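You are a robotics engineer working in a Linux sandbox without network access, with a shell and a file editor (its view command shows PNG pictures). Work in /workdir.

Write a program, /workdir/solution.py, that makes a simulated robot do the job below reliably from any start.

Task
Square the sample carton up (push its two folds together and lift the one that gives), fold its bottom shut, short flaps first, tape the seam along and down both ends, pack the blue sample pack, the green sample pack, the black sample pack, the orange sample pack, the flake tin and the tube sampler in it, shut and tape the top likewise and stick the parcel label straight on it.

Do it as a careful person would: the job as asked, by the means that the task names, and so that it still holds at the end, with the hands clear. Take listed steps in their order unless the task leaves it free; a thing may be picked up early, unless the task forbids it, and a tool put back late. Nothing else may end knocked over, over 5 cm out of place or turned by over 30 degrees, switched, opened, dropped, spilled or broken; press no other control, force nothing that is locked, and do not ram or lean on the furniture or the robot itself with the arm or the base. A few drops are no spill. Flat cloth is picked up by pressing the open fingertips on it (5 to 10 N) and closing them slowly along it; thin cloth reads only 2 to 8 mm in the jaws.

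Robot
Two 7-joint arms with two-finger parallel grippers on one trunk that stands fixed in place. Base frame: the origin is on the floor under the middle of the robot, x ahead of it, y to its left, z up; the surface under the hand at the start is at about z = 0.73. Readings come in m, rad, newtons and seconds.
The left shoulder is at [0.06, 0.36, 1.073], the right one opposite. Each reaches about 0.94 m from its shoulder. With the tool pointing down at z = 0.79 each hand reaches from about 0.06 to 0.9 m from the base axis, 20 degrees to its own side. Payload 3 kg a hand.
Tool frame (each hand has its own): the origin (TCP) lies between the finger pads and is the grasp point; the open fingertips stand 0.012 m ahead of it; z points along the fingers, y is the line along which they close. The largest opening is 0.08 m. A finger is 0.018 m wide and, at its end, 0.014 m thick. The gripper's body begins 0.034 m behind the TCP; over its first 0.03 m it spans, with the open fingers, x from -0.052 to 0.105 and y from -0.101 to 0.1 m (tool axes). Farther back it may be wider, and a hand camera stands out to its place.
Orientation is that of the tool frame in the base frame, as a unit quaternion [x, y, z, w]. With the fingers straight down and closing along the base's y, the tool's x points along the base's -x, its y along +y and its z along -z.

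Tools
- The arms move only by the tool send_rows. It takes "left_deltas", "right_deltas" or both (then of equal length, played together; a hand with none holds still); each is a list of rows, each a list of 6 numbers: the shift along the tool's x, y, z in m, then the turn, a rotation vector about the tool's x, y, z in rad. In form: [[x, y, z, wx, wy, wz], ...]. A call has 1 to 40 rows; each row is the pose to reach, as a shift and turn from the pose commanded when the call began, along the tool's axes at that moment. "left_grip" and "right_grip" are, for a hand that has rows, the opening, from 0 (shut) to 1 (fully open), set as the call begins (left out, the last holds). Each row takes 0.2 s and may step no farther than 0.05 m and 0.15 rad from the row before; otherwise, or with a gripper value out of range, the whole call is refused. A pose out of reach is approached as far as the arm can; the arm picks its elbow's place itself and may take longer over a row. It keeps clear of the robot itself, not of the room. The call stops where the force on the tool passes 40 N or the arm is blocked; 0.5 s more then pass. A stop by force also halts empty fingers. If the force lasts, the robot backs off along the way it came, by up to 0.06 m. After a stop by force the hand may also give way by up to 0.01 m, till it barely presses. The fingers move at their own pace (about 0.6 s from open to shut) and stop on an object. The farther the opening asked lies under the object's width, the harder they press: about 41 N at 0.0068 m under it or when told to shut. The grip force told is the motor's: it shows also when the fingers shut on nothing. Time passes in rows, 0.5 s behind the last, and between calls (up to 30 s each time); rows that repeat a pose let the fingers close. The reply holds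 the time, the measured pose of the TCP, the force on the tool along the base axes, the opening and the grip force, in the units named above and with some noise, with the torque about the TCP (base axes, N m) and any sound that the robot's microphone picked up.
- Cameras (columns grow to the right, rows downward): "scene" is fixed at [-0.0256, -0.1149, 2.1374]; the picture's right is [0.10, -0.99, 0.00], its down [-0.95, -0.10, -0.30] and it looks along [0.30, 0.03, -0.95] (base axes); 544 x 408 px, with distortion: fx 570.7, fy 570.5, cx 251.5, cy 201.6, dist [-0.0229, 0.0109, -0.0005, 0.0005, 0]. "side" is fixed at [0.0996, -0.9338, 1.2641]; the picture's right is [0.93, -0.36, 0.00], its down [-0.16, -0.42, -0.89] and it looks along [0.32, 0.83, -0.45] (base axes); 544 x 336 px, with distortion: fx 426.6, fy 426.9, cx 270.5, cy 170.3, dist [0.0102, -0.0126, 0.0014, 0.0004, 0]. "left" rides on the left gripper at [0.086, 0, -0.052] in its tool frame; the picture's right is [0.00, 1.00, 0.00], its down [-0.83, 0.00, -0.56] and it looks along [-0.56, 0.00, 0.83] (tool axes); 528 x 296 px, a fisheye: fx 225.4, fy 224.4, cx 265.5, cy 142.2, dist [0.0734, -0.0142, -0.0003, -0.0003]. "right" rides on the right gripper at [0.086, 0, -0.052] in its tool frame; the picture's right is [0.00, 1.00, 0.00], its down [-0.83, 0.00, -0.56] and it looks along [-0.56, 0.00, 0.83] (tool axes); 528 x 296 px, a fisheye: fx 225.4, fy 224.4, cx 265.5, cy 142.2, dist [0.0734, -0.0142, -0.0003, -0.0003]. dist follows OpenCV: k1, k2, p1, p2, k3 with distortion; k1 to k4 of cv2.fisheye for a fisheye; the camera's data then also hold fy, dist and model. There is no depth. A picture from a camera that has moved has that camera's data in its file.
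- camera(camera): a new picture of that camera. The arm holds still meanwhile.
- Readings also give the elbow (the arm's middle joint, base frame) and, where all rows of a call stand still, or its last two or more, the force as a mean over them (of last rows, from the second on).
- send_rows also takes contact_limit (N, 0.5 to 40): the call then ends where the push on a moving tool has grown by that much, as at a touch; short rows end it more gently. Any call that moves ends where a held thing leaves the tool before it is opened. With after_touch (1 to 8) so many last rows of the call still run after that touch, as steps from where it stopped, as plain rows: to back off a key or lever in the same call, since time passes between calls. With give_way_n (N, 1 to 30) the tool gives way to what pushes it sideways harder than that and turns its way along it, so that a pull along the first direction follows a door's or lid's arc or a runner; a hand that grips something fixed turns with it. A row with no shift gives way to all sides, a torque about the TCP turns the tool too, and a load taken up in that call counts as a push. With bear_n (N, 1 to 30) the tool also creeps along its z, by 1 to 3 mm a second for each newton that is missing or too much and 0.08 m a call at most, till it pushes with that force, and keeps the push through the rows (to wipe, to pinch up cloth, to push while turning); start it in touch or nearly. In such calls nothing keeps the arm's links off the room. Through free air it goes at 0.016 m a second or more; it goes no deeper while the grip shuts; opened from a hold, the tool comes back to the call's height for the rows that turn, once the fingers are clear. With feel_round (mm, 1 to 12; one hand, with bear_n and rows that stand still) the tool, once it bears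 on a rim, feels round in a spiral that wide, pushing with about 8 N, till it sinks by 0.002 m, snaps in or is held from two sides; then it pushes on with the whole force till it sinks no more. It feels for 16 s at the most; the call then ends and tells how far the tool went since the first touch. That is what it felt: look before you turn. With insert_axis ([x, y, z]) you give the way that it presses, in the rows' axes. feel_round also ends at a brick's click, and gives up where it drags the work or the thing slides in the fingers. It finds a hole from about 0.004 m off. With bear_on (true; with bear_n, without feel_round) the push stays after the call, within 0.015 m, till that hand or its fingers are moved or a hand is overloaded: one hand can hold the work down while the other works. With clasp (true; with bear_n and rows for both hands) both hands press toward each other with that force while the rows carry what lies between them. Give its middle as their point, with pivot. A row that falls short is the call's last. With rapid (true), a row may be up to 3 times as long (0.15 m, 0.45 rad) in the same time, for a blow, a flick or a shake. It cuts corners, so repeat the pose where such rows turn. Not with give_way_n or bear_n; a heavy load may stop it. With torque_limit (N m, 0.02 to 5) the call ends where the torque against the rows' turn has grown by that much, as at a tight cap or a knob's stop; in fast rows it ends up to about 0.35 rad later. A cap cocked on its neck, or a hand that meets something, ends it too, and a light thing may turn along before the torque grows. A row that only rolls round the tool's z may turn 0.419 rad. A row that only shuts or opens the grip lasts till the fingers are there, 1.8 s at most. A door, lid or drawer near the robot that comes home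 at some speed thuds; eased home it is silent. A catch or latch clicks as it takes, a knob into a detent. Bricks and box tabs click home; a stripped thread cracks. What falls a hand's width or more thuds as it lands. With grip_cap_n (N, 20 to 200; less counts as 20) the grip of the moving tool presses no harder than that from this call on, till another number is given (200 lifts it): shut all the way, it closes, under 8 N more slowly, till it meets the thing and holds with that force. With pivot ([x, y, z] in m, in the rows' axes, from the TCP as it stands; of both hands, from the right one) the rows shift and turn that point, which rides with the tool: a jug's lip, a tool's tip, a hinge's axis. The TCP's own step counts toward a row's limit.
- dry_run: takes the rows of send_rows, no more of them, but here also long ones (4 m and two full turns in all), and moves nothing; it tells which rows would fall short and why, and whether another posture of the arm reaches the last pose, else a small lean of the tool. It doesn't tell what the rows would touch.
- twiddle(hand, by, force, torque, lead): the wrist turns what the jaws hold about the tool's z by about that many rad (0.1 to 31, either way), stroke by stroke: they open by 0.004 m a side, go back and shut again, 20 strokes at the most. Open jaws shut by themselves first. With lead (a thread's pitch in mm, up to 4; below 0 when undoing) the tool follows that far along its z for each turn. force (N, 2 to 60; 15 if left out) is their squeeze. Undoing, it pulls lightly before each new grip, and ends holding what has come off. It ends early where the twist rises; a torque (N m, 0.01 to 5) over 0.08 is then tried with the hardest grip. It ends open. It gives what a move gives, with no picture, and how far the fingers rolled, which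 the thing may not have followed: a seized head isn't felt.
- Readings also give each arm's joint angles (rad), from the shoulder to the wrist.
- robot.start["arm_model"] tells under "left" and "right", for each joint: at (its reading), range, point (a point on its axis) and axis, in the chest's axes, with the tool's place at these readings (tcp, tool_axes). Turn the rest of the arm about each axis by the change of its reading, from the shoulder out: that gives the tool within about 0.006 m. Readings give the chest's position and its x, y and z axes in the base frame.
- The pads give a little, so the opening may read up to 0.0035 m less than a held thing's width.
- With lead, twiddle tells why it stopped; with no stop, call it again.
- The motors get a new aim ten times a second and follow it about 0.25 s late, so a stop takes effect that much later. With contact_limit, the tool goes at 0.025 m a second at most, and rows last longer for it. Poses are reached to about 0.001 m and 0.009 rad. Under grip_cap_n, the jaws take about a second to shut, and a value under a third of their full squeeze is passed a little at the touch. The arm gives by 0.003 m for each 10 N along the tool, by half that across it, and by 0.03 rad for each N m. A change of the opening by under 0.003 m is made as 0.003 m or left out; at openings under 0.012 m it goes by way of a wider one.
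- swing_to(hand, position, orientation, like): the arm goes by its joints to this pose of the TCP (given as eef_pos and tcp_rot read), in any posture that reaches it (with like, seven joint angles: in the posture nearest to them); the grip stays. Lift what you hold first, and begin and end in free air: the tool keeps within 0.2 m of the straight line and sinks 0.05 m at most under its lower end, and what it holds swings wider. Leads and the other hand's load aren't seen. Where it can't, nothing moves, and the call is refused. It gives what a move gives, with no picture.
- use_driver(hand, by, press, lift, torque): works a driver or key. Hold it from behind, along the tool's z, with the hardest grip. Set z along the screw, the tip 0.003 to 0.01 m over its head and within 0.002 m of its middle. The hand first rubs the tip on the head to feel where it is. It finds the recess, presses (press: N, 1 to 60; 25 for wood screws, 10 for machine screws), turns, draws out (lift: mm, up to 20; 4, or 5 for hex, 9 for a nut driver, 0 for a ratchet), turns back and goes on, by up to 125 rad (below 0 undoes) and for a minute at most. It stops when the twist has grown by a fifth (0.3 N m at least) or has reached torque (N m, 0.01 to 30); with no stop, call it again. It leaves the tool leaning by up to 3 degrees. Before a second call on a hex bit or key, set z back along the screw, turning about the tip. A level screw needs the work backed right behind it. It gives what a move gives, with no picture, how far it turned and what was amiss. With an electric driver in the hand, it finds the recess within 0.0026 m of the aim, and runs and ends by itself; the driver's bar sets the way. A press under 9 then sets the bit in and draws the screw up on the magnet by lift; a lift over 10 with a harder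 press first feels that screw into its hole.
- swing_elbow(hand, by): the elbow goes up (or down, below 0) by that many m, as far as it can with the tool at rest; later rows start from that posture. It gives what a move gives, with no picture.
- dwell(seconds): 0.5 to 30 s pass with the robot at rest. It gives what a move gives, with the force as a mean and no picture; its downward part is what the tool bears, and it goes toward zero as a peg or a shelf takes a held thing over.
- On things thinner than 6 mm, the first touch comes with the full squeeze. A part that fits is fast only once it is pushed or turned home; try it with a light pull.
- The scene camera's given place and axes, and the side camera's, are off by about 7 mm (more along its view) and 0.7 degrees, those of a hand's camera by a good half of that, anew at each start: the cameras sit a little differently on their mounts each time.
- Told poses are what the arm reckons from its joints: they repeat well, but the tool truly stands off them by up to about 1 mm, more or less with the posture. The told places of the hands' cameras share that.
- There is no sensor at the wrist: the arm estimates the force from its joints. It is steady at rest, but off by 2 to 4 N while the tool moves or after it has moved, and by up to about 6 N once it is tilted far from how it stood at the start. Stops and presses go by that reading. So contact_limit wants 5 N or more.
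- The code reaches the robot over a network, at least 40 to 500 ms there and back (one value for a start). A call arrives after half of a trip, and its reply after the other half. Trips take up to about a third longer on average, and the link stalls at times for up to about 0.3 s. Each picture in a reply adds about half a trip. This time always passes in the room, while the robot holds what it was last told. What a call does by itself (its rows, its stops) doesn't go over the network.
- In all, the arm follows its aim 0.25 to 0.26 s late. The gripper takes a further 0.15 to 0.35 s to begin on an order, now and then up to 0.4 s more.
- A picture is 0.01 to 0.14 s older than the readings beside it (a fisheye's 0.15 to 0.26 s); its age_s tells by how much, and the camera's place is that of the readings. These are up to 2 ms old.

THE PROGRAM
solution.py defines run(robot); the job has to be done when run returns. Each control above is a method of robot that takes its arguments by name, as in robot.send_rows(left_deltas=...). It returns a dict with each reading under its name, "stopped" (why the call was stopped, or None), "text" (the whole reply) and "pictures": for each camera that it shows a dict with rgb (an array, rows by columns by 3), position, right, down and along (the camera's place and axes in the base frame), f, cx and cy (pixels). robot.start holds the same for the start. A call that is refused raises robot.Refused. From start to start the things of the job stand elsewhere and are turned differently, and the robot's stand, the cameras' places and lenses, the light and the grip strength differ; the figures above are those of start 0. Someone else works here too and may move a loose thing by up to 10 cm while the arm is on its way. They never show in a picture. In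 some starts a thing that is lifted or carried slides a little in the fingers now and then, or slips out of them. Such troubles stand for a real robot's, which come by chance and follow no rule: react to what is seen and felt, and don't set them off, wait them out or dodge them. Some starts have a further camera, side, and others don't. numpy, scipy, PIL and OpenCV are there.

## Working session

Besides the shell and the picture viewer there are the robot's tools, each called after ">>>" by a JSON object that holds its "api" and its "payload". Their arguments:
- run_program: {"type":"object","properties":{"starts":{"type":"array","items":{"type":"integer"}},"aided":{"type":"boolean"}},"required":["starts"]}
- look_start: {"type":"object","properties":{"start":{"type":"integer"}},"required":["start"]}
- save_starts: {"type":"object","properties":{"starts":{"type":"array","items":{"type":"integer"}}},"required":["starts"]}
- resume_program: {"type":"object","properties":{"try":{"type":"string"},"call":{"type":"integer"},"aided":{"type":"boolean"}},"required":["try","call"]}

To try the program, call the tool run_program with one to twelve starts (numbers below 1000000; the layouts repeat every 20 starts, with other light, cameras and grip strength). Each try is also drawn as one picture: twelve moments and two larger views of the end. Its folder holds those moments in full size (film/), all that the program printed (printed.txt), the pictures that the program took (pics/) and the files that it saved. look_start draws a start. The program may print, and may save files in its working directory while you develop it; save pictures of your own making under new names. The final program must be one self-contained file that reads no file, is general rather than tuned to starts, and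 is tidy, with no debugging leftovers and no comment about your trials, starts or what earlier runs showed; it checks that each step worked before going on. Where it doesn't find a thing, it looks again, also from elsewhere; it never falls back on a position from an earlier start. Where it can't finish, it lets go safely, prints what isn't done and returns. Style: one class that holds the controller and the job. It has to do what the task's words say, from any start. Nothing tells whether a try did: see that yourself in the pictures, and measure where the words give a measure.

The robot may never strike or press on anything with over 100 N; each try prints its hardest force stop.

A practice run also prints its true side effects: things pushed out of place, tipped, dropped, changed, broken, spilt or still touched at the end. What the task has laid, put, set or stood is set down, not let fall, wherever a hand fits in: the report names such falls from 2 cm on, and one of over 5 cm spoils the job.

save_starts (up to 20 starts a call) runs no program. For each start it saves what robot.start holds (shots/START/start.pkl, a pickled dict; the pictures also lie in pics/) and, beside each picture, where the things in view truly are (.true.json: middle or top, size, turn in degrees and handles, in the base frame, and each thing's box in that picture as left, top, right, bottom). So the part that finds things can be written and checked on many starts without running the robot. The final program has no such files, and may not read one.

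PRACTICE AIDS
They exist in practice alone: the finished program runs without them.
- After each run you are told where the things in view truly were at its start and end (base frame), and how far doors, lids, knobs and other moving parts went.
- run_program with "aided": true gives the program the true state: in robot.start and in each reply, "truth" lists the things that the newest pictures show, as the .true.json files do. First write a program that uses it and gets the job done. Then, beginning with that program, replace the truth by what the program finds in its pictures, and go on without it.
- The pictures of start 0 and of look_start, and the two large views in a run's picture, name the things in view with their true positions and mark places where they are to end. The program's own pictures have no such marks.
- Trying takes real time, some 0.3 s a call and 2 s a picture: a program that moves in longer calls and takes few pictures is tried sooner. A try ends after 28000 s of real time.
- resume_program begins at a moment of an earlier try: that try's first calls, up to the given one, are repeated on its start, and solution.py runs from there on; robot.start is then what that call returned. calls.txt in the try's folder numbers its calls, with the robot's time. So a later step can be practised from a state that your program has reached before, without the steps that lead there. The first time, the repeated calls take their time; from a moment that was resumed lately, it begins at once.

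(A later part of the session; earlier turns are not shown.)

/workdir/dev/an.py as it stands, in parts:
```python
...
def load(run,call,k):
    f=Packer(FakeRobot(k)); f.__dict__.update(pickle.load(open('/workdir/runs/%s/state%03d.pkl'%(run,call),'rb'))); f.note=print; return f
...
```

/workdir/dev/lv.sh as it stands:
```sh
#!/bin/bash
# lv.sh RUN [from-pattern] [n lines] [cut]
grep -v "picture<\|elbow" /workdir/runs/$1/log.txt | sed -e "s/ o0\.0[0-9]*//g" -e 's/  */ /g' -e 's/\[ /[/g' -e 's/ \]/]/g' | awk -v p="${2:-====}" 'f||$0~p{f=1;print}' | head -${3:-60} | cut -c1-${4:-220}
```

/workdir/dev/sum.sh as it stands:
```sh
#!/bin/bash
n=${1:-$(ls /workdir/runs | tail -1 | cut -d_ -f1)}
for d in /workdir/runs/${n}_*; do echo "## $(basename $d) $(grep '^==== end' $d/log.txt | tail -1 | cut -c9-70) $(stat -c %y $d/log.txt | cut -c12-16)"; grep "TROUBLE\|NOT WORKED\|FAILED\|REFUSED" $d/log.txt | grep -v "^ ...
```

```bash
cd /workdir; dev/sum.sh 083; cat /tmp/sim22.txt | cut -c1-420; dev/lv.sh 083_start74 "==== 1 " 50 250
```

```text
## 083_start40  19 pressing the label down straight True call 531 cpu 0.759 10:14
## 083_start41  19 pressing the label down straight True call 523 cpu 0.714 10:15
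TROUBLE packing the flake tin the carton has been moved
NOT WORKED packing the flake tin
## 083_start42  17 taping the top False call 589 cpu 49.142 10:23
TROUBLE taping the top stopped in row 2 (right hand): the force on the tool passed its limit at 40 N
NOT WORKED taping the top
TROUBLE taping the top stopped in row 10 (left hand): the force on the tool passed its limit at 40 N
NOT WORKED taping the top
TROUBLE taping the top stopped in row 3 (right hand): the force on the tool passed its limit at 43 N
NOT WORKED taping the top
TROUBLE taping the top stopped in row 10 (left hand): the force on the tool passed its limit at 48 N
NOT WORKED taping the top
## 083_start44  7 turning the carton over False call 362 cpu 17.737 09:53
TROUBLE taping the bottom stopped in row 14 (right hand): the held thing left the tool
TROUBLE turning the carton over the tape gun was not found
NOT WORKED turning the carton over
TROUBLE turning the carton over the tape gun was not found
NOT WORKED turning the carton over
TROUBLE turning the carton over the tape gun was not found
NOT WORKED turning the carton over
TROUBLE turning the carton over the tape gun was not found
NOT WORKED turning the carton over
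## 083_start45  6 taping the bottom False call 207 cpu 45.441 09:43
TROUBLE taping the bottom the tape gun was not caught
NOT WORKED taping the bottom
TROUBLE taping the bottom the tape gun was not caught
NOT WORKED taping the bottom
TROUBLE taping the bottom the tape gun was not caught
NOT WORKED taping the bottom
TROUBLE taping the bottom the tape gun was not caught
NOT WORKED taping the bottom
## 083_start46  19 pressing the label down straight True call 527 cpu 0.761 10:10
TROUBLE turning the carton over the carton has been moved
NOT WORKED turning the carton over
## 083_start47  1 squaring the carton up False call 153 cpu 35.567 09:33
TROUBLE squaring the carton up something lies beside a fold
NOT WORKED squaring the carton up
TROUBLE squaring the carton up something lies beside a fold
NOT WORKED squaring the carton up
TROUBLE squaring the carton up something lies beside a fold
NOT WORKED squaring the carton up
TROUBLE squaring the carton up something lies beside a fold
NOT WORKED squaring the carton up
## 083_start71  19 pressing the label down straight True call 521 cpu 1.309 10:09
TROUBLE standing it up the carton has been moved
NOT WORKED standing it up
TROUBLE packing the flake tin stopped in row 6 (left hand): the held thing left the tool
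NOT WORKED packing the flake tin
TROUBLE shutting the top stopped in row 25 (left hand): the force on the tool passed its limit at 40 N
## 083_start74  1 squaring the carton up False call 81 cpu 10.819 09:28
TROUBLE squaring the carton up something lies beside a fold
NOT WORKED squaring the carton up
TROUBLE squaring the carton up something lies beside a fold
NOT WORKED squaring the carton up
TROUBLE squaring the carton up something lies beside a fold
NOT WORKED squaring the carton up
TROUBLE squaring the carton up something lies beside a fold
NOT WORKED squaring the carton up
## 083_start75  17 taping the top False call 444 cpu 21.846 10:00
TROUBLE packing the blue sample pack stopped in row 6 (left hand): the held thing left the tool
NOT WORKED packing the blue sample pack
   REFUSED send_rows row 1 steps farther than a row can; nothing moved
TROUBLE shutting the top row 1 steps farther than a row can; nothing moved
TROUBLE taping the top a pose was out of reach
NOT WORKED taping the top
TROUBLE taping the top a pose was out of reach
NOT WORKED taping the top
TROUBLE taping the top a pose was out of reach
NOT WORKED taping the top
TROUBLE taping the top a pose was out of reach
NOT WORKED taping the top
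## 083_start76  19 pressing the label down straight True call 451 cpu 0.817 10:05
## 083_start79  19 pressing the label down straight True call 462 cpu 0.751 10:05
## 0 ok cpu 172 slides 6
  6: LOW place [ 0.459 -0.041 30.   ] 0.05; LOW place [ 0.459 -0.041 30.   ] 0.33; rank 0.07 best_for_gun<take_gun<tape_seam; rank 0.03 lean_on<tape_seam; rank 0.20 lean_on<tape_seam; joint 1 r4 close_on_gun<take_gun<tape_seam; thing -8 rh16-leaflet roll<roll_on_wall<tape_seam
  7: LOW place [ 0.434 -0.091 20.   ] 0.29
  17: LOW place [ 0.359 -0.091 70.   ] 0.08; rank 0.07 best_for_gun<take_gun<tape_seam; rank 0.04 lean_on<tape_seam; arms -3 h11-g2 stand_back<tape_seam; joint 1 r4 close_on_gun<take_gun<tape_seam; thing -6 rh0-feeder put_gun_back<tape_seam
## 1 ok cpu 46 slides 4
  6: LOW place [0.458 0.025 0.   ] 0.02; LOW place [0.458 0.025 0.   ] 0.30; rank 0.02 lean_on<tape_seam; joint 0 r4 roll<roll_on_wall<tape_seam
  17: LOW place [0.408 0.05  0.   ] 0.16
  18: HELD swing r
## 2 ok cpu 171 slides 5
  4: arms 2 h16-a2 glide<approach<begin
  6: LOW place [ 0.419 -0.03  30.   ] 0.02; LOW place [ 0.419 -0.03  30.   ] 0.30; rank 0.16 best_for_gun<take_gun<tape_seam; rank 0.00 lean_on<tape_seam; joint 0 r4 roll<roll_on_wall<tape_seam; thing -9 own shoulder roll<roll_on_wall<tape_seam
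  7: LOW place [ 0.444 -0.08  20.   ] 0.34
  17: LOW place [ 0.344 -0.03  70.   ] 0.07; rank 0.19 begin<work<work; rank 0.16 best_for_gun<take_gun<tape_seam; rank 0.21 lean_on<tape_seam; rank 0.03 lean_on<tape_seam; short left 0.004 stand_back<tape_seam; short left 0.012 stand_back<tape_seam; short left 0.011 stand_back<tape_seam; short left 0.003 stand_back<tape_seam; arms -3 h11-g2 stand_back<tape_seam; joint 0 l4 stand_back<tape_seam; thing -5 rh0-feeder p
## 3 ok cpu 57 slides 5
  18: HELD swing r
## 4 ok cpu 125 slides 6
  17: LOW place [  0.46    0.018 -10.   ] 0.32; short right 0.005 roll<roll_on_wall<tape_seam
## 5 ok cpu 205 slides 4
  1: arms -2 h16-a2 swing<approach<begin
  6: LOW place [ 0.328 -0.075 70.   ] 0.17; LOW place [ 0.328 -0.075 70.   ] -0.19; rank 0.20 best_for_gun<take_gun<tape_seam; rank -0.23 lean_on<tape_seam; rank -0.19 begin<lean_on<tape_seam; rank 0.14 lean_on<tape_seam; arms -21 a0-g2 stand_back<tape_seam; joint 1 l4 stand_back<tape_seam; thing -3 own shoulder roll<roll_on_wall<tape_seam
  17: LOW place [ 0.353 -0.125 70.   ] 0.06; LOW place [ 0.353 -0.125 70.   ] 0.34; rank 0.20 best_for_gun<take_gun<tape_seam; rank -0.01 lean_on<tape_seam; arms -6 a0-g2 stand_back<tape_seam; joint 0 l4 lift_elbows<glide<rise
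## 6 ok cpu 54 slides 3
  17: LOW place [  0.507  -0.048 -20.   ] 0.32
## 7 ok cpu 200 slides 4
  17: rank 0.24 work<work<slide_for; rank 0.24 begin<work<work
## 8 ok cpu 77 slides 5
  6: LOW place [ 0.457 -0.014 30.   ] 0.19; rank 0.12 best_for_gun<take_gun<tape_seam
  17: LOW place [  0.432   0.011 -10.   ] 0.22; rank 0.12 best_for_gun<take_gun<tape_seam; rank 0.18 lean_on<tape_seam; arms 1 a2-h16 glide<approach<begin; thing -3 rg0-leaflet roll<roll_on_wall<tape_seam
## 9 ok cpu 164 slides 6
## 10 ok cpu 55 slides 5
  18: HELD swing r
## 11 ok cpu 47 slides 4
  7: arms 1 a2-h16 glide<approach<begin
  16: arms -8 a1-a1 fold_top
## 12 ok cpu 92 slides 5
## 13 ok cpu 43 slides 3
  16: arms -11 a1-a1 fold_top
  18: HELD swing r
## 14 ok cpu 171 slides 5
  1: rank 0.09 begin<drag<make_room
## 15 ok cpu 43 slides 4
## 16 ok cpu 41 slides 4
  16: arms -9 a1-a1 fold_top
## 17 ok cpu 48 slides 5
  16: arms 0 a1-a1 fold_top
  17: rank 0.23 work<work<slide_for; rank 0.23 begin<work<work
## 18 ok cpu 41 slides 3
  16: arms -10 a1-a1 fold_top
## 19 ok cpu 43 slides 4
  18: HELD swing r
==== 1 squaring the carton up
rank (array([0.4315, 0.0317, -110.087 , 2.]), 'right', 12) [0.5671 0.523 0.523 0.363]
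rank (180,) [0.1359 -0.036 0.0004 -2.7464]
#10 15s glide<approach<begin l p[0.4337 0.0726 0.8606] F[-0.9 0.1 1.2] r p[0.434 -0.1297 0.8598] F[0.3 -0.6 0.7] 
 T fT=0
carton [0.4346 0.0514 -90.0504 2.0001] 0.506
carton [0.4348 0.0495 -90.0232 2.0006] 0.69
#13 17s drag<make_room<square_up l p[0.4347 0.0725 0.7609] F[-1. -0.1 1.2] r p[0.4339 -0.1291 0.7616] F[2.3 3. 0.] 
#14 20s bear<drag<make_room l p[0.4347 0.0729 0.7532] F[-2.7 1.1 7.5] 
#15 23s bear<drag<make_room r p[0.4339 -0.1289 0.7555] F[-0.6 0. 10.7] 
 T in=[0.385,0.05,0.814]
#16 26s drag<make_room<square_up l p[0.4407 0.0511 0.753] F[0.5 1.8 5.6] r p[0.3721 -0.1375 0.7555] F[7.2 -2.1 10.4] 
 T c=[0.43,0.032,0.732],-109.0,0 in=[0.388,0.047,0.813]
#17 28s drag<make_room<square_up l p[0.438 0.0519 0.8107] F[-0.1 -0.9 -0.4] r p[0.3696 -0.1384 0.8101] F[0.1 0.4 0.3] 
 T in=[0.387,0.046,0.813]
rank (120,) [0.837 1. 1. -1.4969]
#18 30s glide<approach<begin l p[0.3405 0.0668 0.9964] F[-0.7 0.2 -0.2] r p[0.3402 -0.1553 0.9951] F[-0.8 0.6 -0.4] 
carton [0.4333 0.0329 -109.3278 2.0007] 0.576 [0.4333 0.0329 -109.3278 2.0007] 0.576
carton [0.4333 0.0329 -109.3058 2.0007] 0.529 [0.4333 0.0329 -109.3289 2.0007] 0.573
carton [0.4316 0.0335 -109.3254 -0.0801] 0.767
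carton [0.429 0.0324 -109.6026 35.914] 0.283 [0.4208 0.0094 -109.52 30.9445] 0.203
carton [0.4287 0.0315 -109.6179 54.9012] 0.309 [0.4094 -0.023 -109.5879 49.2125] 0.307
carton [0.4285 0.0309 -109.5669 66.3538] 0.242 [0.4285 0.0309 -109.5669 66.3538] 0.242
carton [0.428 0.0295 -109.6944 94.9322] 0.188 [0.4129 -0.0131 -109.5668 87.4517] 0.161
rank (array([0.4316, 0.0335, -109.3254, -0.0801]), 'right', 12) [0.5552 0.3747 -2.5421 -3.953]
#21 36s glide<approach<square_up l p[0.4749 0.156 0.8633] F[-2. 0.9 0.7] r p[0.338 -0.2387 0.8615] F[0.8 2.7 -2.] 
 T rT=0
carton [0.4316 0.0335 -109.3731 -0.0795] 0.681
carton [0.4343 0.0321 -110.2244 -0.0797] 0.769
#24 38s square_up l p[0.4748 0.1555 0.7677] F[-0.5 -0.8 1.5] r p[0.3403 -0.2385 0.7663] F[1.2 2.1 0.2] 
#25 39s square_up l p[0.4747 0.1554 0.7475] F[-0.5 -0.7 0.9] r p[0.3396 -0.238 0.7459] F[1.2 -0.2 1.3] stopped in row 4 (right hand): the force on the tool changed by as much as was asked; the commanded pose now lies on the row's line, as far along a
TROUBLE squaring the carton up something lies beside a fold
#26 42s back_off<back_off l p[0.4774 0.1638 0.8228] F[0. -1. 0.7] 
#27 44s back_off<back_off r p[0.3408 -0.2441 0.8199] F[2. 1.3 -2.6] 
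#28 46s glide<rise<park l p[0.4772 0.1649 1.0801] F[0.2 0. 0.5] 
#29 50s glide<park<back_off l p[0.4207 0.501 1.0985] F[0. -1. 1.1] 
#30 52s glide<rise<park r p[0.3402 -0.2441 1.0799] F[1. -0.2 -0.5] 
#32 56s glide<park<back_off r p[0.419 -0.501 1.0995] F[2.1 3. -0.1] 
rank (120,) [0.8399 1. 1. -1.4969]
#33 59s glide<approach<begin l p[0.3414 0.0682 0.9935] F[0. 0.6 0.6] r p[0.3422 -0.1515 0.995] F[2.7 0. -0.7] 
carton [0.4319 0.0326 -109.3956 -0.0799] 0.79
NOT WORKED squaring the carton up
rank (array([0.4319, 0.0326, -109.3956, -0.0799]), 'right', 12) [0.5624 0.3749 -2.5343 -3.9469]
#36 62s glide<approach<square_up l p[0.4754 0.1544 0.8629] F[-0.6 0.1 1.] r p[0.3392 -0.2391 0.8606] F[0.3 -0.4 -0.2] 
carton [0.432 0.0327 -109.416 -0.0794] 0.643
carton [0.4358 0.0327 -109.2989 -0.0798] 0.782
#39 64s square_up l p[0.4747 0.1543 0.7681] F[-0.9 -0.4 1.] r p[0.3393 -0.2385 0.7666] F[0.4 1.3 0.2] 
#40 65s square_up l p[0.4748 0.1546 0.7476] F[-0.9 -0.1 2.1] r p[0.339 -0.2387 0.7459] F[2.3 0. 2.2] stopped in row 4 (right hand): the force on the tool changed by as much as was asked; the commanded pose now lies on the row's line, as far along as 
TROUBLE squaring the carton up something lies beside a fold
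#41 68s back_off<back_off l p[0.4774 0.1633 0.822] F[-0.7 0.4 0.5] 
```

```bash
cd /workdir; dev/lv.sh 083_start47 "==== 1 " 75 230 | grep -v "back_off\|glide<"
```

```text
==== 1 squaring the carton up
rank (array([0.4538, -0.0456, 68.304 , 2.]), 'left', 12) [0.0302 0.0302 0.0302 0.0302]
rank (0,) [0.5363 -0.138 -0.2183 -0.6458]
 T bT=0
carton [0.4815 -0.0412 88.151 1.9993] 0.469
carton [0.4817 -0.0455 88.0257 1.9988] 0.55 [0.4817 -0.0455 88.0267 1.9988] 0.55
#13 15s drag<make_room<square_up l p[0.4869 0.1393 0.7613] F[-0.3 0.1 1.] r p[0.4803 -0.0613 0.7622] F[-0.6 0.5 2.] 
#14 18s bear<drag<make_room l p[0.4871 0.1391 0.7526] F[0.4 1.3 7.] 
#15 21s bear<drag<make_room r p[0.4799 -0.0619 0.7561] F[-2.5 -1.9 9.6] 
#16 23s drag<make_room<square_up l p[0.5207 0.1232 0.7526] F[-2.5 3. 9.6] r p[0.4474 -0.0639 0.7564] F[1.9 -0.1 6.6] 
 T c=[0.512,0.094,0.732],-110.0,0 in=[0.47,0.109,0.813]
#17 25s drag<make_room<square_up l p[0.5204 0.1227 0.8115] F[-1.8 0.1 0.8] r p[0.446 -0.0654 0.8118] F[1.2 0.2 0.7] 
rank (120,) [1. 1. 1. -1.4969]
carton [0.4568 -0.0465 71.6771 1.999] 0.448 [0.4568 -0.0465 71.6771 1.999] 0.448
carton [0.4569 -0.0464 71.7148 1.999] 0.463 [0.4569 -0.0464 71.6732 1.999] 0.446
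carton [0.458 -0.0462 70.3343 -1.577] 0.564 [0.4578 -0.0461 70.433 -1.4729] 0.573
carton [0.4519 -0.0427 71.4632 24.3938] 0.237 [0.452 -0.0427 71.505 24.3678] 0.24
carton [0.4536 -0.0423 69.9756 52.8732] 0.212 [0.4674 -0.0037 70.4408 54.2042] 0.243
carton [0.4536 -0.0425 70.0328 61.5451] 0.211 [0.4535 -0.0425 70.0759 61.5432] 0.207
carton [0.4495 -0.0537 70.1361 87.9725] 0.165 [0.4534 -0.0428 70.1462 84.7541] 0.178
rank (array([0.442 , -0.0458, 70.433 , 2.]), 'left', 12) [0.0302 0.0302 0.0302 0.0302]
rank (0,) [0.5012 0.3841 -0.2474 -0.2836]
carton [0.4578 -0.0462 70.3932 -1.4734] 0.379
carton [0.4563 -0.0502 70.3728 -1.4726] 0.693
#24 37s drag<make_room<square_up l p[0.5188 0.1253 0.7618] F[-1.5 -0.1 1.9] r p[0.4507 -0.0647 0.7622] F[0.2 -0.6 1.8] 
#25 40s bear<drag<make_room l p[0.5183 0.125 0.7527] F[-0.7 1. 7.1] 
#26 43s bear<drag<make_room r p[0.4505 -0.0654 0.7562] F[-1.4 -1.1 7.2] 
#27 45s drag<make_room<square_up l p[0.5041 0.126 0.7528] F[1.3 0.9 5.7] r p[0.4364 -0.0648 0.7562] F[2.9 0. 4.3] 
 T c=[0.499,0.094,0.732],-109.0,0 in=[0.457,0.109,0.813]
#28 46s drag<make_room<square_up l p[0.5031 0.1256 0.8117] F[0. -0.9 3.] r p[0.435 -0.0653 0.811] F[1. 1.6 1.2] 
 T c=[0.498,0.094,0.732],-109.0,0 in=[0.456,0.109,0.813]
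rank (120,) [1. 1. 1. -1.4969]
carton [0.4474 -0.0466 71.8107 -1.4729] 0.629
carton [0.4475 -0.0466 71.8141 -1.4729] 0.629
carton [0.4473 -0.0466 71.8768 -1.3921] 0.631
carton [0.4393 -0.0485 71.8324 9.5838] 0.415 [0.4393 -0.0485 71.8324 9.5838] 0.415
carton [0.4419 -0.0427 71.3924 56.9687] 0.228 [0.346 0.0268 72.2934 51.8806] 0.298
carton [0.442 -0.0427 71.4 60.7079] 0.198 [0.442 -0.0427 71.4473 58.2068] 0.229
carton [0.442 -0.0426 71.4079 92.7829] 0.196 [0.4739 0.0513 71.2829 86.6606] 0.139
rank (array([0.4474, -0.0466, 71.8107, -1.4729]), 'left', -12) [0.0302 -0.1994 -3.6793 -4.1134]
 T rw=2
carton [0.4474 -0.0467 71.8378 -1.4726] 0.326
carton [0.4456 -0.0487 70.7598 -1.4727] 0.447 [0.4435 -0.0543 70.709 -1.4728] 0.31
#35 55s square_up l p[0.5391 0.2257 0.7626] F[0.6 -0.1 2.7] r p[0.4075 -0.17 0.768] F[-0.6 2.4 -0.1] 
#36 56s square_up l p[0.539 0.2253 0.7603] F[-0.8 0.4 1.7] r p[0.4084 -0.1699 0.767] F[1.4 1.2 2.6] stopped in row 2 (right hand): the force on the tool changed by as much as was asked; the commanded pose now lies on the row's lin
TROUBLE squaring the carton up something lies beside a fold
rank (120,) [1. 1. 1. -1.4969]
carton [0.4482 -0.0465 71.8169 -1.4724] 0.65
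carton [0.4479 -0.0466 71.9798 -1.0974] 0.584 [0.4479 -0.0466 71.9778 -1.1016] 0.579
carton [0.4411 -0.0493 72.0965 9.7626] 0.443 [0.4411 -0.0493 72.0965 9.7626] 0.443
carton [0.4437 -0.0427 71.7777 50.531] 0.236 [0.3478 0.0266 72.6102 52.4296] 0.311
carton [0.4437 -0.0427 71.7633 63.5168] 0.247 [0.4437 -0.0426 71.7567 63.6011] 0.259
carton [0.4399 -0.054 71.6234 86.5593] 0.174 [0.3558 0.0338 91.1605 89.5743] 0.076
NOT WORKED squaring the carton up
rank (array([0.3793, -0.0556, 91.8169, 2.]), 'left', 12) [0.0305 0.0305 0.0302 0.0302]
rank (90,) [0.3714 0.2701 -0.1335 -0.776]
 T fT=0
carton [0.4487 -0.0467 71.5641 -1.4729] 0.146
carton [0.444 -0.0528 70.5211 -1.4723] 0.403 [0.4394 -0.0636 72.3885 -1.4725] 0.449
#50 86s drag<make_room<square_up l p[0.3774 0.0617 0.7614] F[-1.1 -0.4 0.5] r p[0.5702 -0.0017 0.7626] F[0.8 0.4 2.8] 
#51 89s bear<drag<make_room l p[0.3781 0.0617 0.7552] F[-0.9 2.5 7.5] 
#52 92s bear<drag<make_room r p[0.57 -0.002 0.7558] F[-0.5 -0.6 8.5] 
```

```bash
cd /workdir; dev/lv.sh 083_start45 "==== 6 " 70 260 | grep -v "back_off\|^carton"
```

```text
==== 6 taping the bottom
places 311 [0.3805 -0.0985 60.] -0.214
rank ((slice(4, 8, 2), 0.08, [(0.09, 0.12, 20), (0.068, 0.055, 20), (0.054, 0.018, 20), (0.051, 0.008, 20), (0.051, 0.005, 20), (0.051, 0.003, 20)], [(0.06, 0.06, 20), (0.1, 0.13, 20)]), 0) [0.5653 0. -0.6393 -2.5041]
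rank (0,) [0.5653 -2.5041]
#133 320s glide<approach<begin l p[0.4313 -0.0081 1.0423] F[-0.9 1.2 1.5] r p[0.4335 -0.194 1.0425] F[-0.2 -2.9 -1.5] 
#136 323s work<slide_for<tape_seam l p[0.4322 -0.0294 0.9778] F[-1.7 0.7 2.6] r p[0.434 -0.1732 0.9782] F[-0.4 -0.6 0.5] 
#137 325s work<slide_for<tape_seam l p[0.4332 -0.0476 0.9302] F[-2.7 -3.6 12.2] r p[0.4337 -0.1552 0.929] F[-2.4 2.4 8.4] 
 T bB=88 fB=85 lB=90 rB=90
#138 326s work<slide_for<tape_seam l p[0.4332 -0.0476 0.9301] F[-2.1 -3.7 12.2] r p[0.4337 -0.1552 0.929] F[-1.7 2.3 8.1] 
 T c=[0.432,-0.02,0.861],-179.0,90
#139 332s work<slide_for<tape_seam l p[0.3345 -0.0706 0.9293] F[1.4 2.2 9.6] r p[0.4293 -0.1273 0.9283] F[-1.9 -8. 9.7] 
 T bB=90 fB=86 lw=92 rw=92 c=[0.319,-0.053,0.861],-128.0,90 in=[0.383,-0.103,0.906]
#140 334s work<slide_for<tape_seam l p[0.2907 -0.0466 1.0522] F[-1.1 -1.8 1.3] r p[0.4714 -0.1517 1.0526] F[1.8 -1.6 -1.1] 
 T bB=47 fB=44 lB=88 lw=91 rB=88 rw=91 c=[0.315,-0.056,0.861],-124.0,90 in=[0.383,-0.101,0.906]
rank (120,) [1. 1. 1. -1.4969]
#141 338s glide<approach<begin l p[0.3176 0.011 1.1158] F[0.4 -0.2 0.2] r p[0.3173 -0.208 1.1157] F[-0.3 -2.2 -1.] 
places 311 [0.3805 -0.0985 60.] -0.214
rank ((slice(4, 8, 2), 0.08, [(0.09, 0.12, 20), (0.068, 0.055, 20), (0.054, 0.018, 20), (0.051, 0.008, 20), (0.051, 0.005, 20), (0.051, 0.003, 20)], [(0.06, 0.06, 20), (0.1, 0.13, 20)]), 0) [0.7904 0. -0.1608 -0.8605]
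rank (0,) [0.7904 -0.1608]
#144 349s glide<approach<begin l p[0.3048 -0.0459 1.0428] F[-1.3 -1. 1.8] r p[0.4609 -0.1506 1.0426] F[-0.6 -2.4 -2.5] 
#147 352s work<slide_for<tape_seam l p[0.323 -0.0588 0.977] F[-0.9 -1.5 2.5] r p[0.443 -0.14 0.9778] F[1.3 -2.3 -0.5] 
#148 354s work<slide_for<tape_seam l p[0.3383 -0.0697 0.9307] F[1.9 -4.5 11.8] r p[0.4291 -0.1296 0.9296] F[-2. 0.7 8.7] 
 T bB=87 fB=83 lB=90 rB=90
#149 355s work<slide_for<tape_seam l p[0.3382 -0.0697 0.9307] F[1.7 -4.4 11.6] r p[0.429 -0.1296 0.9296] F[-1.8 0.4 8.5] 
#150 357s work<slide_for<tape_seam l p[0.3338 -0.071 0.9295] F[0.7 1.4 10.8] r p[0.4298 -0.1272 0.9292] F[-0.5 -2. 7.1] 
 T bB=88 fB=86 lw=92 rw=92 c=[0.313,-0.057,0.861],-123.0,90 in=[0.381,-0.102,0.906]
#151 359s work<slide_for<tape_seam l p[0.2904 -0.0464 1.0527] F[-0.5 -1.5 -0.3] r p[0.4715 -0.1519 1.0534] F[0.2 -1.6 -2.6] 
 T bB=47 fB=44 lB=87 lw=90 rB=87 rw=90 c=[0.31,-0.059,0.861],-120.0,90 in=[0.381,-0.101,0.906]
rank (120,) [1. 1. 1. -1.4969]
#152 363s glide<approach<begin l p[0.3177 0.0113 1.1148] F[-0.6 -0.8 1.1] r p[0.317 -0.2076 1.1155] F[0.5 -1.3 -0.1] 
places 311 [0.3805 -0.0986 59.8417] 0.19
#155 372s glide<park<approach l p[0.4191 0.5012 1.1017] F[-0.6 0.1 0.9] 
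#157 377s glide<approach<see_gun r p[0.3777 -0.4275 0.887] F[0.9 -2.7 -0.5] 
gun [0.4297 -0.3975 1.6353] 0.831 0.938
rank (array([0.4397, -0.3775, 1.6353]),) [0.152 0.1851 0.1004 0.1448]
rank (array([0.4297, -0.3975, 1.6353]),) [0.0643 0.152]
#159 380s close_on_gun<take_gun<tape_seam r p[0.3536 -0.4257 0.7991] F[1. -0.9 0.8] 
#160 383s close_on_gun<take_gun<tape_seam r p[0.3542 -0.4262 0.7624] F[-1.1 0.8 2.5] stopped in row 10 (right hand): the force on the tool changed by as much as was asked; the commanded pose now lies on the row's line, as far along as the tool got
TROUBLE taping the bottom the tape gun was not caught
#164 392s glide<rise<park r p[0.3743 -0.4396 1.0795] F[1.6 -2.8 0.] 
rank (120,) [1. 1. 1. -1.4969]
#166 398s glide<approach<begin l p[0.318 0.0121 1.1168] F[-0.5 -0.3 1.] r p[0.3165 -0.2081 1.1134] F[0.5 -2.8 -1.6] 
NOT WORKED taping the bottom
places 385 [0.3809 -0.0988 59.8121] -0.074
#169 409s glide<park<approach l p[0.4208 0.4984 1.0996] F[0. 0.1 2.] 
#170 413s glide<approach<see_gun r p[0.3789 -0.4279 0.8869] F[1.2 -1.4 2.5] 
gun [0.4287 -0.3971 1.6391] 0.842 0.985
rank (array([0.4287, -0.3871, 1.6391]),) [0.1176 0.148 0.1811 0.1559]
rank (array([0.4287, -0.3971, 1.6391]),) [0.0899 0.1176]
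#172 416s close_on_gun<take_gun<tape_seam r p[0.3517 -0.4251 0.7982] F[1.6 -1.8 1.3] 
#173 419s close_on_gun<take_gun<tape_seam r p[0.352 -0.4257 0.7579] F[0.3 -0.5 1.2] stopped in row 10 (right hand): the force on the tool changed by as much as was asked; the commanded pose now lies on the row's line, as far along as the tool got
TROUBLE taping the bottom the tape gun was not caught
#177 428s glide<rise<park r p[0.3739 -0.4394 1.0782] F[0.5 -2.2 -0.2] 
```

```bash
cd /workdir; dev/lv.sh 083_start75 "==== 16 " 60 330 | grep -v "back_off"
```

```text
==== 16 shutting the top
places 446 [0.4657 0.0396 20.] 0.62
rank (0,) [0.6251 -2.3623]
#387 826s glide<approach<begin l p[0.4429 0.1475 0.9464] F[-0.7 -2.4 0.3] r p[0.4894 -0.1117 0.9464] F[-1.1 -0.4 -0.3] 
carton [0.4656 0.0176 10.065 91.1016 -62.0912 -52.7809 -63.8227 -55.7276 0.104] 0.557
carton [0.4648 0.0176 10.1795 91.191 -62.2315 -53.277 -63.5726 -55.7316 0.104] 0.601
#390 828s work<slide_for<fold_top l p[0.4424 0.1473 0.8958] F[-0.4 -1. 0.1] r p[0.4882 -0.1127 0.8963] F[-1.6 -0.5 -0.1] 
#391 831s work<slide_for<fold_top l p[0.4431 0.1473 0.8375] F[-1.4 -2. 5.2] r p[0.4885 -0.1129 0.8387] F[-0.2 1.1 4.1] 
 T bT=-100 fT=-101
#392 832s work<slide_for<fold_top 
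#393 835s work<slide_for<fold_top l p[0.421 0.1631 0.8373] F[1.6 -0.6 4.2] r p[0.5104 -0.0856 0.8381] F[-3.1 -2.8 3.9] 
 T bT=-101 c=[0.44,0.113,0.782],20.0,90 in=[0.467,0.036,0.738]
#394 836s work<slide_for<fold_top l p[0.4199 0.1637 0.9457] F[-1.2 -1.4 -0.4] r p[0.5104 -0.0851 0.9462] F[-2. -0.5 -1.8] 
 T bT=-60 fT=-61 c=[0.439,0.113,0.782],20.0,90
rank (120,) [1. 1. 1. -1.4969]
#395 839s glide<approach<begin l p[0.4022 0.1499 1.0515] F[-0.1 -0.4 -1.1] r p[0.403 -0.0706 1.0529] F[-0.3 0.6 -0.9] 
carton [0.4661 0.0369 19.5379 90.4807 -60.4606 -56.4954 -66.2454 -52.7916 0.104] 0.679
carton [0.4661 0.0368 19.5171 90.5192 -60.3894 -56.4108 -66.3366 -52.665 0.104] 0.669
places 446 [0.4661 0.0369 19.5379] 0.63
rank (1, 1, 'left') [0.2404 0.3299 -2. -2.]
#398 846s glide<approach<fold_top l p[0.6585 0.1045 0.9676] F[-1.7 -0.9 -1.] r p[0.2721 -0.0315 0.9666] F[0.5 1.6 -0.7] 
carton [0.4663 0.0371 19.5443 91.0441 -59.0529 -57.9062 -67.6701 -56.1904 0.104] 0.48
carton [0.4687 0.0383 20.1194 90.2988 -63.1164 -56.4336 -63.7383 -57.178 0.104] 0.687
#401 849s fold_top l p[0.6581 0.1048 0.8759] F[-0.9 -0.3 -2.3] r p[0.274 -0.0328 0.8754] F[-1.7 1.1 -0.4] 
#402 855s fold_top l p[0.5369 0.0619 0.842] F[-5. -3.7 4.1] r p[0.3966 0.0097 0.8435] F[4. 1.4 6.5] 
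 T lT=92 rT=95 c=[0.44,0.114,0.782],19.0,90 in=[0.467,0.037,0.738]
#403 864s fold_top 
 T lT=94
#404 868s fold_top r p[0.3748 -0.0187 0.85] F[2.3 0.7 8.3] 
 T lT=69 c=[0.44,0.113,0.782],20.0,90 in=[0.468,0.036,0.738]
#405 873s fold_top l p[0.4686 0.0793 0.9122] F[-1.3 -0.7 1.4] 
 T lT=71 rT=55
#406 876s fold_top l p[0.4584 0.0751 0.8384] F[2.1 0. 5.6] 
 T fT=-69 lT=90 rT=104 c=[0.436,0.111,0.782],20.0,90 in=[0.463,0.034,0.738]
#407 879s bear<fold_top l p[0.4588 0.0751 0.8326] F[-3.1 2.5 19.9] 
 T fT=-73 lT=95 rT=106 pack0+1=0.050,0.000,0.748,y2,t0 pack0-1=-0.042,0.000,0.748,y0,t0 pack1+1=0.049,-0.001,0.771,y0,t1 pack1-1=-0.043,-0.002,0.771,y0,t0 tin2+1=0.039,0.001,0.794,y-1,t1 pler2-1=-0.043,0.001,0.799,y-1,t0
#408 884s fold_top l p[0.4589 0.0749 0.8322] F[-4. 0.7 20.9] r p[0.3361 -0.1125 0.9631] F[-1.7 -0.4 -1.8] right hand out of reach, approached as far as the arm can: row 9 (row 9: joint 5, 6 at its end (1 is at the shoulder); short by 0.009 m and 0.052 rad)
 T lT=96
 REFUSED send_rows row 1 steps farther than a row can; nothing moved
TROUBLE shutting the top row 1 steps farther than a row can; nothing moved
 T fT=-61 lT=55 rT=63 c=[0.439,0.121,0.782],20.0,90 in=[0.467,0.044,0.738]
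#412 890s glide<rise<park l p[0.4687 0.0901 1.0717] F[-1.7 -1.7 -0.5] 
rank (120,) [1. 1. 1. -1.4969]
#415 896s rise<park<approach r p[0.3319 -0.1182 0.9732] F[-0.7 -0.5 -0.9] right hand out of reach, approached as far as the arm can: row 2 (row 2: joint 5, 6 at its end (1 is at the shoulder); short by 0.034 m and 0.0 rad)
==== end 16 shutting the top True call 415 cpu 10.815
==== 17 taping the top
places 342 [0.4657 0.0396 30.] 0.42
rank ((slice(5, 8, 2), 0.072, [(0.085, 0.12, 15), (0.085, 0.065, 15), (0.085, 0.009, 15), (0.085, 0.006, 15), (0.085, 0.004, 15), (0.085, 0.002, 15)], [(0.085, 0.1, 15)]), 0) [0.784 -0.3857 -0.4751 -0.6517]
rank (0,) [0.784 -0.6517]
#416 902s rise<park<approach r p[0.332 -0.1195 0.9755] F[-1. 0.8 -0.2] right hand out of reach, approached as far as the arm can: row 2 (row 2: joint 5, 6 at its end (1 is at the shoulder); short by 0.034 m and 0.0 rad)
TROUBLE taping the top a pose was out of reach
```

```bash
cd /workdir; dev/lv.sh 083_start71 "==== 16 " 40 330 | grep -v "back_off"
```

```text
==== 16 shutting the top
places 499 [0.4808 -0.0276 -20.] 0.59
rank (0,) [0.5821 -3.0163]
#371 753s glide<approach<begin l p[0.3623 0.1255 0.9463] F[-0.1 -2.3 -1.2] r p[0.3584 -0.1392 0.944] F[-0.6 -0.4 -1.3] 
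carton [0.3599 -0.0069 -1.008 90.2143 -58.0517 -52.7525 -57.1638 -57.7775 0.104] 0.677
carton [0.36 -0.0071 -1.049 90.2466 -57.9511 -52.9564 -57.3297 -57.781 0.104] 0.628
#374 755s work<slide_for<fold_top l p[0.362 0.1248 0.896] F[-1. -2.2 -0.5] r p[0.3577 -0.1393 0.8962] F[1. 0.4 -0.9] 
#375 757s work<slide_for<fold_top l p[0.3623 0.1247 0.8376] F[-4.4 -1.5 6.1] r p[0.3578 -0.1389 0.8372] F[-2.1 -0.3 6.7] 
 T bT=-101 fT=-102
#376 758s work<slide_for<fold_top 
#377 764s work<slide_for<fold_top l p[0.5262 0.0963 0.8381] F[-2. -1.3 3.9] r p[0.4353 -0.1518 0.8375] F[-2.8 0.3 4.1] 
 T fT=-101 c=[0.507,0.052,0.782],-20.0,90 in=[0.48,-0.025,0.738]
#378 765s work<slide_for<fold_top l p[0.5259 0.0962 0.9458] F[1. -1.8 0.] r p[0.4352 -0.1527 0.9467] F[0.3 -0.1 -0.4] 
 T bT=-59 fT=-60 lT=-53
rank (120,) [1. 1. 1. -1.4969]
#379 767s glide<approach<begin l p[0.4173 0.0822 1.0519] F[0.2 -0.5 -0.2] r p[0.4169 -0.1383 1.0532] F[-0.2 -0.2 -1.] 
carton [0.4799 -0.0268 -20.1861 90.6937 -64.1868 -59.1141 -62.9257 -55.4282 0.104] 0.656
carton [0.3767 -0.0069 -10.142 90.789 -57.1885 -47.4939 -72.4067 -54.0177 0.104] 0.09 [0.4799 -0.0268 -20.1798 90.6899 -64.1874 -59.0971 -62.9202 -55.4123 0.104] 0.656
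places 499 [0.4799 -0.0268 -20.1861] 0.861
rank (-1, 1, 'left') [0.5614 0.2344 0.083 -2.]
#382 773s glide<approach<fold_top l p[0.2885 0.0444 0.9668] F[-0.2 -1.6 -1.1] r p[0.6722 -0.0974 0.9652] F[0.2 -0.7 0.2] 
carton [0.48 -0.0269 -20.1832 90.169 -63.8556 -55.732 -62.784 -56.8286 0.104] 0.617
carton [0.4816 -0.027 -19.9488 89.9988 -64.566 -56.0371 -62.5094 -57.7782 0.104] 0.595 [0.4816 -0.027 -19.9488 89.9988 -64.566 -56.0371 -62.5094 -57.7782 0.104] 0.595
#385 776s fold_top l p[0.2882 0.0436 0.8763] F[0.6 -2.7 -2.4] r p[0.6714 -0.0976 0.8767] F[0.2 0.2 -0.8] 
#386 782s fold_top l p[0.4093 -0.0004 0.8432] F[4.2 -3.9 4.9] r p[0.5512 -0.0514 0.844] F[-5.7 2.5 5.] 
 T lT=93 rT=92 c=[0.507,0.053,0.782],-20.0,90 in=[0.479,-0.024,0.738]
#387 790s fold_top 
 T rT=93
#388 793s fold_top r p[0.5725 -0.0817 0.8514] F[-3.9 0.3 6.9] 
 T lT=94 rT=64 c=[0.507,0.051,0.782],-20.0,90 in=[0.479,-0.025,0.738]
#389 797s fold_top l p[0.4813 0.0143 0.9122] F[0.8 0. -0.1] 
 T lT=53 rT=65 in=[0.478,-0.025,0.738]
#390 800s fold_top l p[0.4927 0.0108 0.838] F[-1.7 -0.2 5.2] 
 T fT=-68 lT=91 rT=99 c=[0.523,0.047,0.782],-23.0,90 in=[0.491,-0.029,0.738]
#391 802s bear<fold_top l p[0.4925 0.0107 0.8281] F[-4.3 0. 20.2] 
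 T fT=-76 lT=99 rT=104 pack0+1=0.066,0.004,0.748,y-2,t0 pack0-1=-0.027,0.007,0.748,y-3,t1 pack1+1=0.067,0.002,0.771,y-1,t1 pack1-1=-0.027,0.007,0.771,y-2,t1 tin2+1=0.054,0.003,0.794,y-3,t1 pler2-1=-0.027,0.002,0.798,y-2,t1
#392 807s fold_top l p[0.4926 0.0106 0.8281] F[-4.8 -0.1 20.8] r p[0.4214 -0.1847 0.8762] F[0.3 0.2 0.] 
 T in=[0.492,-0.029,0.738]
#393 814s fold_top l p[0.4932 0.0107 0.8279] F[-4.9 -0.1 21.3] r p[0.4664 -0.0651 0.8532] F[3. -2.5 7.6] 
 T bT=86
```

```bash
cd /workdir; ls runs/083_start75 | grep -v shot | tr '\n' ' '; cat > /tmp/a.py <<'EOF'
import pickle,numpy as np
np.set_printoptions(precision=2,suppress=True,linewidth=200)
f=open('/workdir/runs/083_start75/ik.pkl','rb'); L=[]
while True:
    try: L.append(pickle.load(f))
    except EOFError: break
for h,q0,aim,d,q1 in L[-26:]:
    print(h[0],aim[0],len(d),q0,q1)
EOF
python3 /tmp/a.py
```

```text
calls.txt film film.png ik.pkl log.txt pics printed.txt solution.py state009.pkl state044.pkl state057.pkl state068.pkl state080.pkl state094.pkl state174.pkl state211.pkl state222.pkl state245.pkl state301.pkl state318.pkl state335.pkl state352.pkl state369.pkl state386.pkl state415.pkl state444.pkl r [ 0.33 -0.12  0.97] 4 [ 1.8  -0.16 -0.98  2.41  2.87 -0.57 -2.93] [ 1.79 -0.17 -0.96  2.41  2.84 -0.58 -2.91]
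r [ 0.33 -0.12  0.97] 4 [ 1.79 -0.17 -0.96  2.41  2.84 -0.58 -2.91] [ 1.71 -0.17 -0.89  2.42  2.87 -0.57 -2.94]
l [0.42 0.5  1.1 ] 9 [-0.43 -0.52  0.06  2.51  0.03  1.15 -0.4 ] [-0.46 -0.53  0.06  2.33  0.03  1.35 -0.41]
r [ 0.33 -0.12  0.98] 9 [ 1.71 -0.17 -0.89  2.42  2.87 -0.57 -2.94] [ 1.7  -0.18 -0.87  2.42  2.85 -0.58 -2.92]
r [ 0.33 -0.12  0.98] 8 [ 1.7  -0.18 -0.87  2.42  2.85 -0.58 -2.92] [ 1.59 -0.2  -0.77  2.44  2.85 -0.57 -2.93]
r [ 0.33 -0.12  0.98] 7 [ 1.59 -0.2  -0.77  2.44  2.85 -0.57 -2.93] [ 1.59 -0.2  -0.77  2.44  2.85 -0.57 -2.92]
r [ 0.33 -0.12  0.98] 4 [ 1.59 -0.2  -0.77  2.44  2.85 -0.57 -2.92] [ 1.59 -0.2  -0.76  2.44  2.85 -0.58 -2.92]
r [ 0.33 -0.12  0.98] 4 [ 1.59 -0.2  -0.76  2.44  2.85 -0.58 -2.92] [ 1.58 -0.22 -0.74  2.45  2.82 -0.57 -2.89]
r [ 0.33 -0.13  0.98] 4 [ 1.58 -0.22 -0.74  2.45  2.82 -0.57 -2.89] [ 1.52 -0.21 -0.69  2.44  2.85 -0.57 -2.93]
l [0.42 0.5  1.1 ] 9 [-0.44 -0.52  0.06  2.51  0.04  1.15 -0.41] [-0.44 -0.54  0.04  2.33  0.03  1.35 -0.41]
r [ 0.33 -0.13  0.99] 9 [ 1.52 -0.21 -0.69  2.44  2.85 -0.57 -2.93] [ 1.51 -0.23 -0.68  2.46  2.84 -0.57 -2.92]
r [ 0.33 -0.13  0.99] 8 [ 1.51 -0.23 -0.68  2.46  2.84 -0.57 -2.92] [ 1.44 -0.23 -0.62  2.46  2.85 -0.57 -2.93]
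r [ 0.33 -0.13  0.99] 4 [ 1.44 -0.23 -0.62  2.46  2.85 -0.57 -2.93] [ 1.44 -0.23 -0.62  2.46  2.85 -0.57 -2.93]
r [ 0.33 -0.13  0.99] 4 [ 1.44 -0.23 -0.62  2.46  2.85 -0.57 -2.93] [ 1.44 -0.24 -0.61  2.46  2.85 -0.57 -2.93]
r [ 0.33 -0.13  0.99] 4 [ 1.44 -0.24 -0.61  2.46  2.85 -0.57 -2.93] [ 1.43 -0.24 -0.6   2.47  2.83 -0.57 -2.91]
l [0.42 0.5  1.1 ] 9 [-0.43 -0.53  0.05  2.52  0.03  1.15 -0.39] [-0.46 -0.54  0.06  2.33  0.03  1.34 -0.41]
r [ 0.33 -0.13  0.99] 9 [ 1.43 -0.24 -0.6   2.47  2.83 -0.57 -2.91] [ 1.36 -0.25 -0.55  2.47  2.86 -0.57 -2.94]
r [ 0.33 -0.13  1.  ] 8 [ 1.36 -0.25 -0.55  2.47  2.86 -0.57 -2.94] [ 1.35 -0.26 -0.54  2.48  2.86 -0.57 -2.94]
r [ 0.33 -0.13  1.  ] 4 [ 1.35 -0.26 -0.54  2.48  2.86 -0.57 -2.94] [ 1.35 -0.27 -0.53  2.48  2.84 -0.58 -2.92]
r [ 0.33 -0.13  1.  ] 4 [ 1.35 -0.27 -0.53  2.48  2.84 -0.58 -2.92] [ 1.35 -0.27 -0.53  2.48  2.85 -0.57 -2.93]
r [ 0.33 -0.13  1.  ] 4 [ 1.35 -0.27 -0.53  2.48  2.85 -0.57 -2.93] [ 1.34 -0.27 -0.52  2.47  2.83 -0.58 -2.91]
l [0.42 0.5  1.1 ] 9 [-0.44 -0.52  0.06  2.51  0.04  1.16 -0.4 ] [-0.44 -0.54  0.04  2.33  0.02  1.35 -0.41]
r [ 0.33 -0.13  1.  ] 9 [ 1.34 -0.27 -0.52  2.47  2.83 -0.58 -2.91] [ 1.29 -0.28 -0.47  2.48  2.85 -0.57 -2.94]
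r [ 0.33 -0.14  1.01] 8 [ 1.29 -0.28 -0.47  2.48  2.85 -0.57 -2.94] [ 1.28 -0.29 -0.47  2.49  2.85 -0.57 -2.94]
r [ 0.33 -0.14  1.01] 4 [ 1.28 -0.29 -0.47  2.49  2.85 -0.57 -2.94] [ 1.28 -0.3  -0.46  2.49  2.84 -0.57 -2.93]
r [ 0.33 -0.14  1.01] 4 [ 1.28 -0.3  -0.46  2.49  2.84 -0.57 -2.93] [ 1.28 -0.3  -0.47  2.48  2.85 -0.57 -2.93]
```

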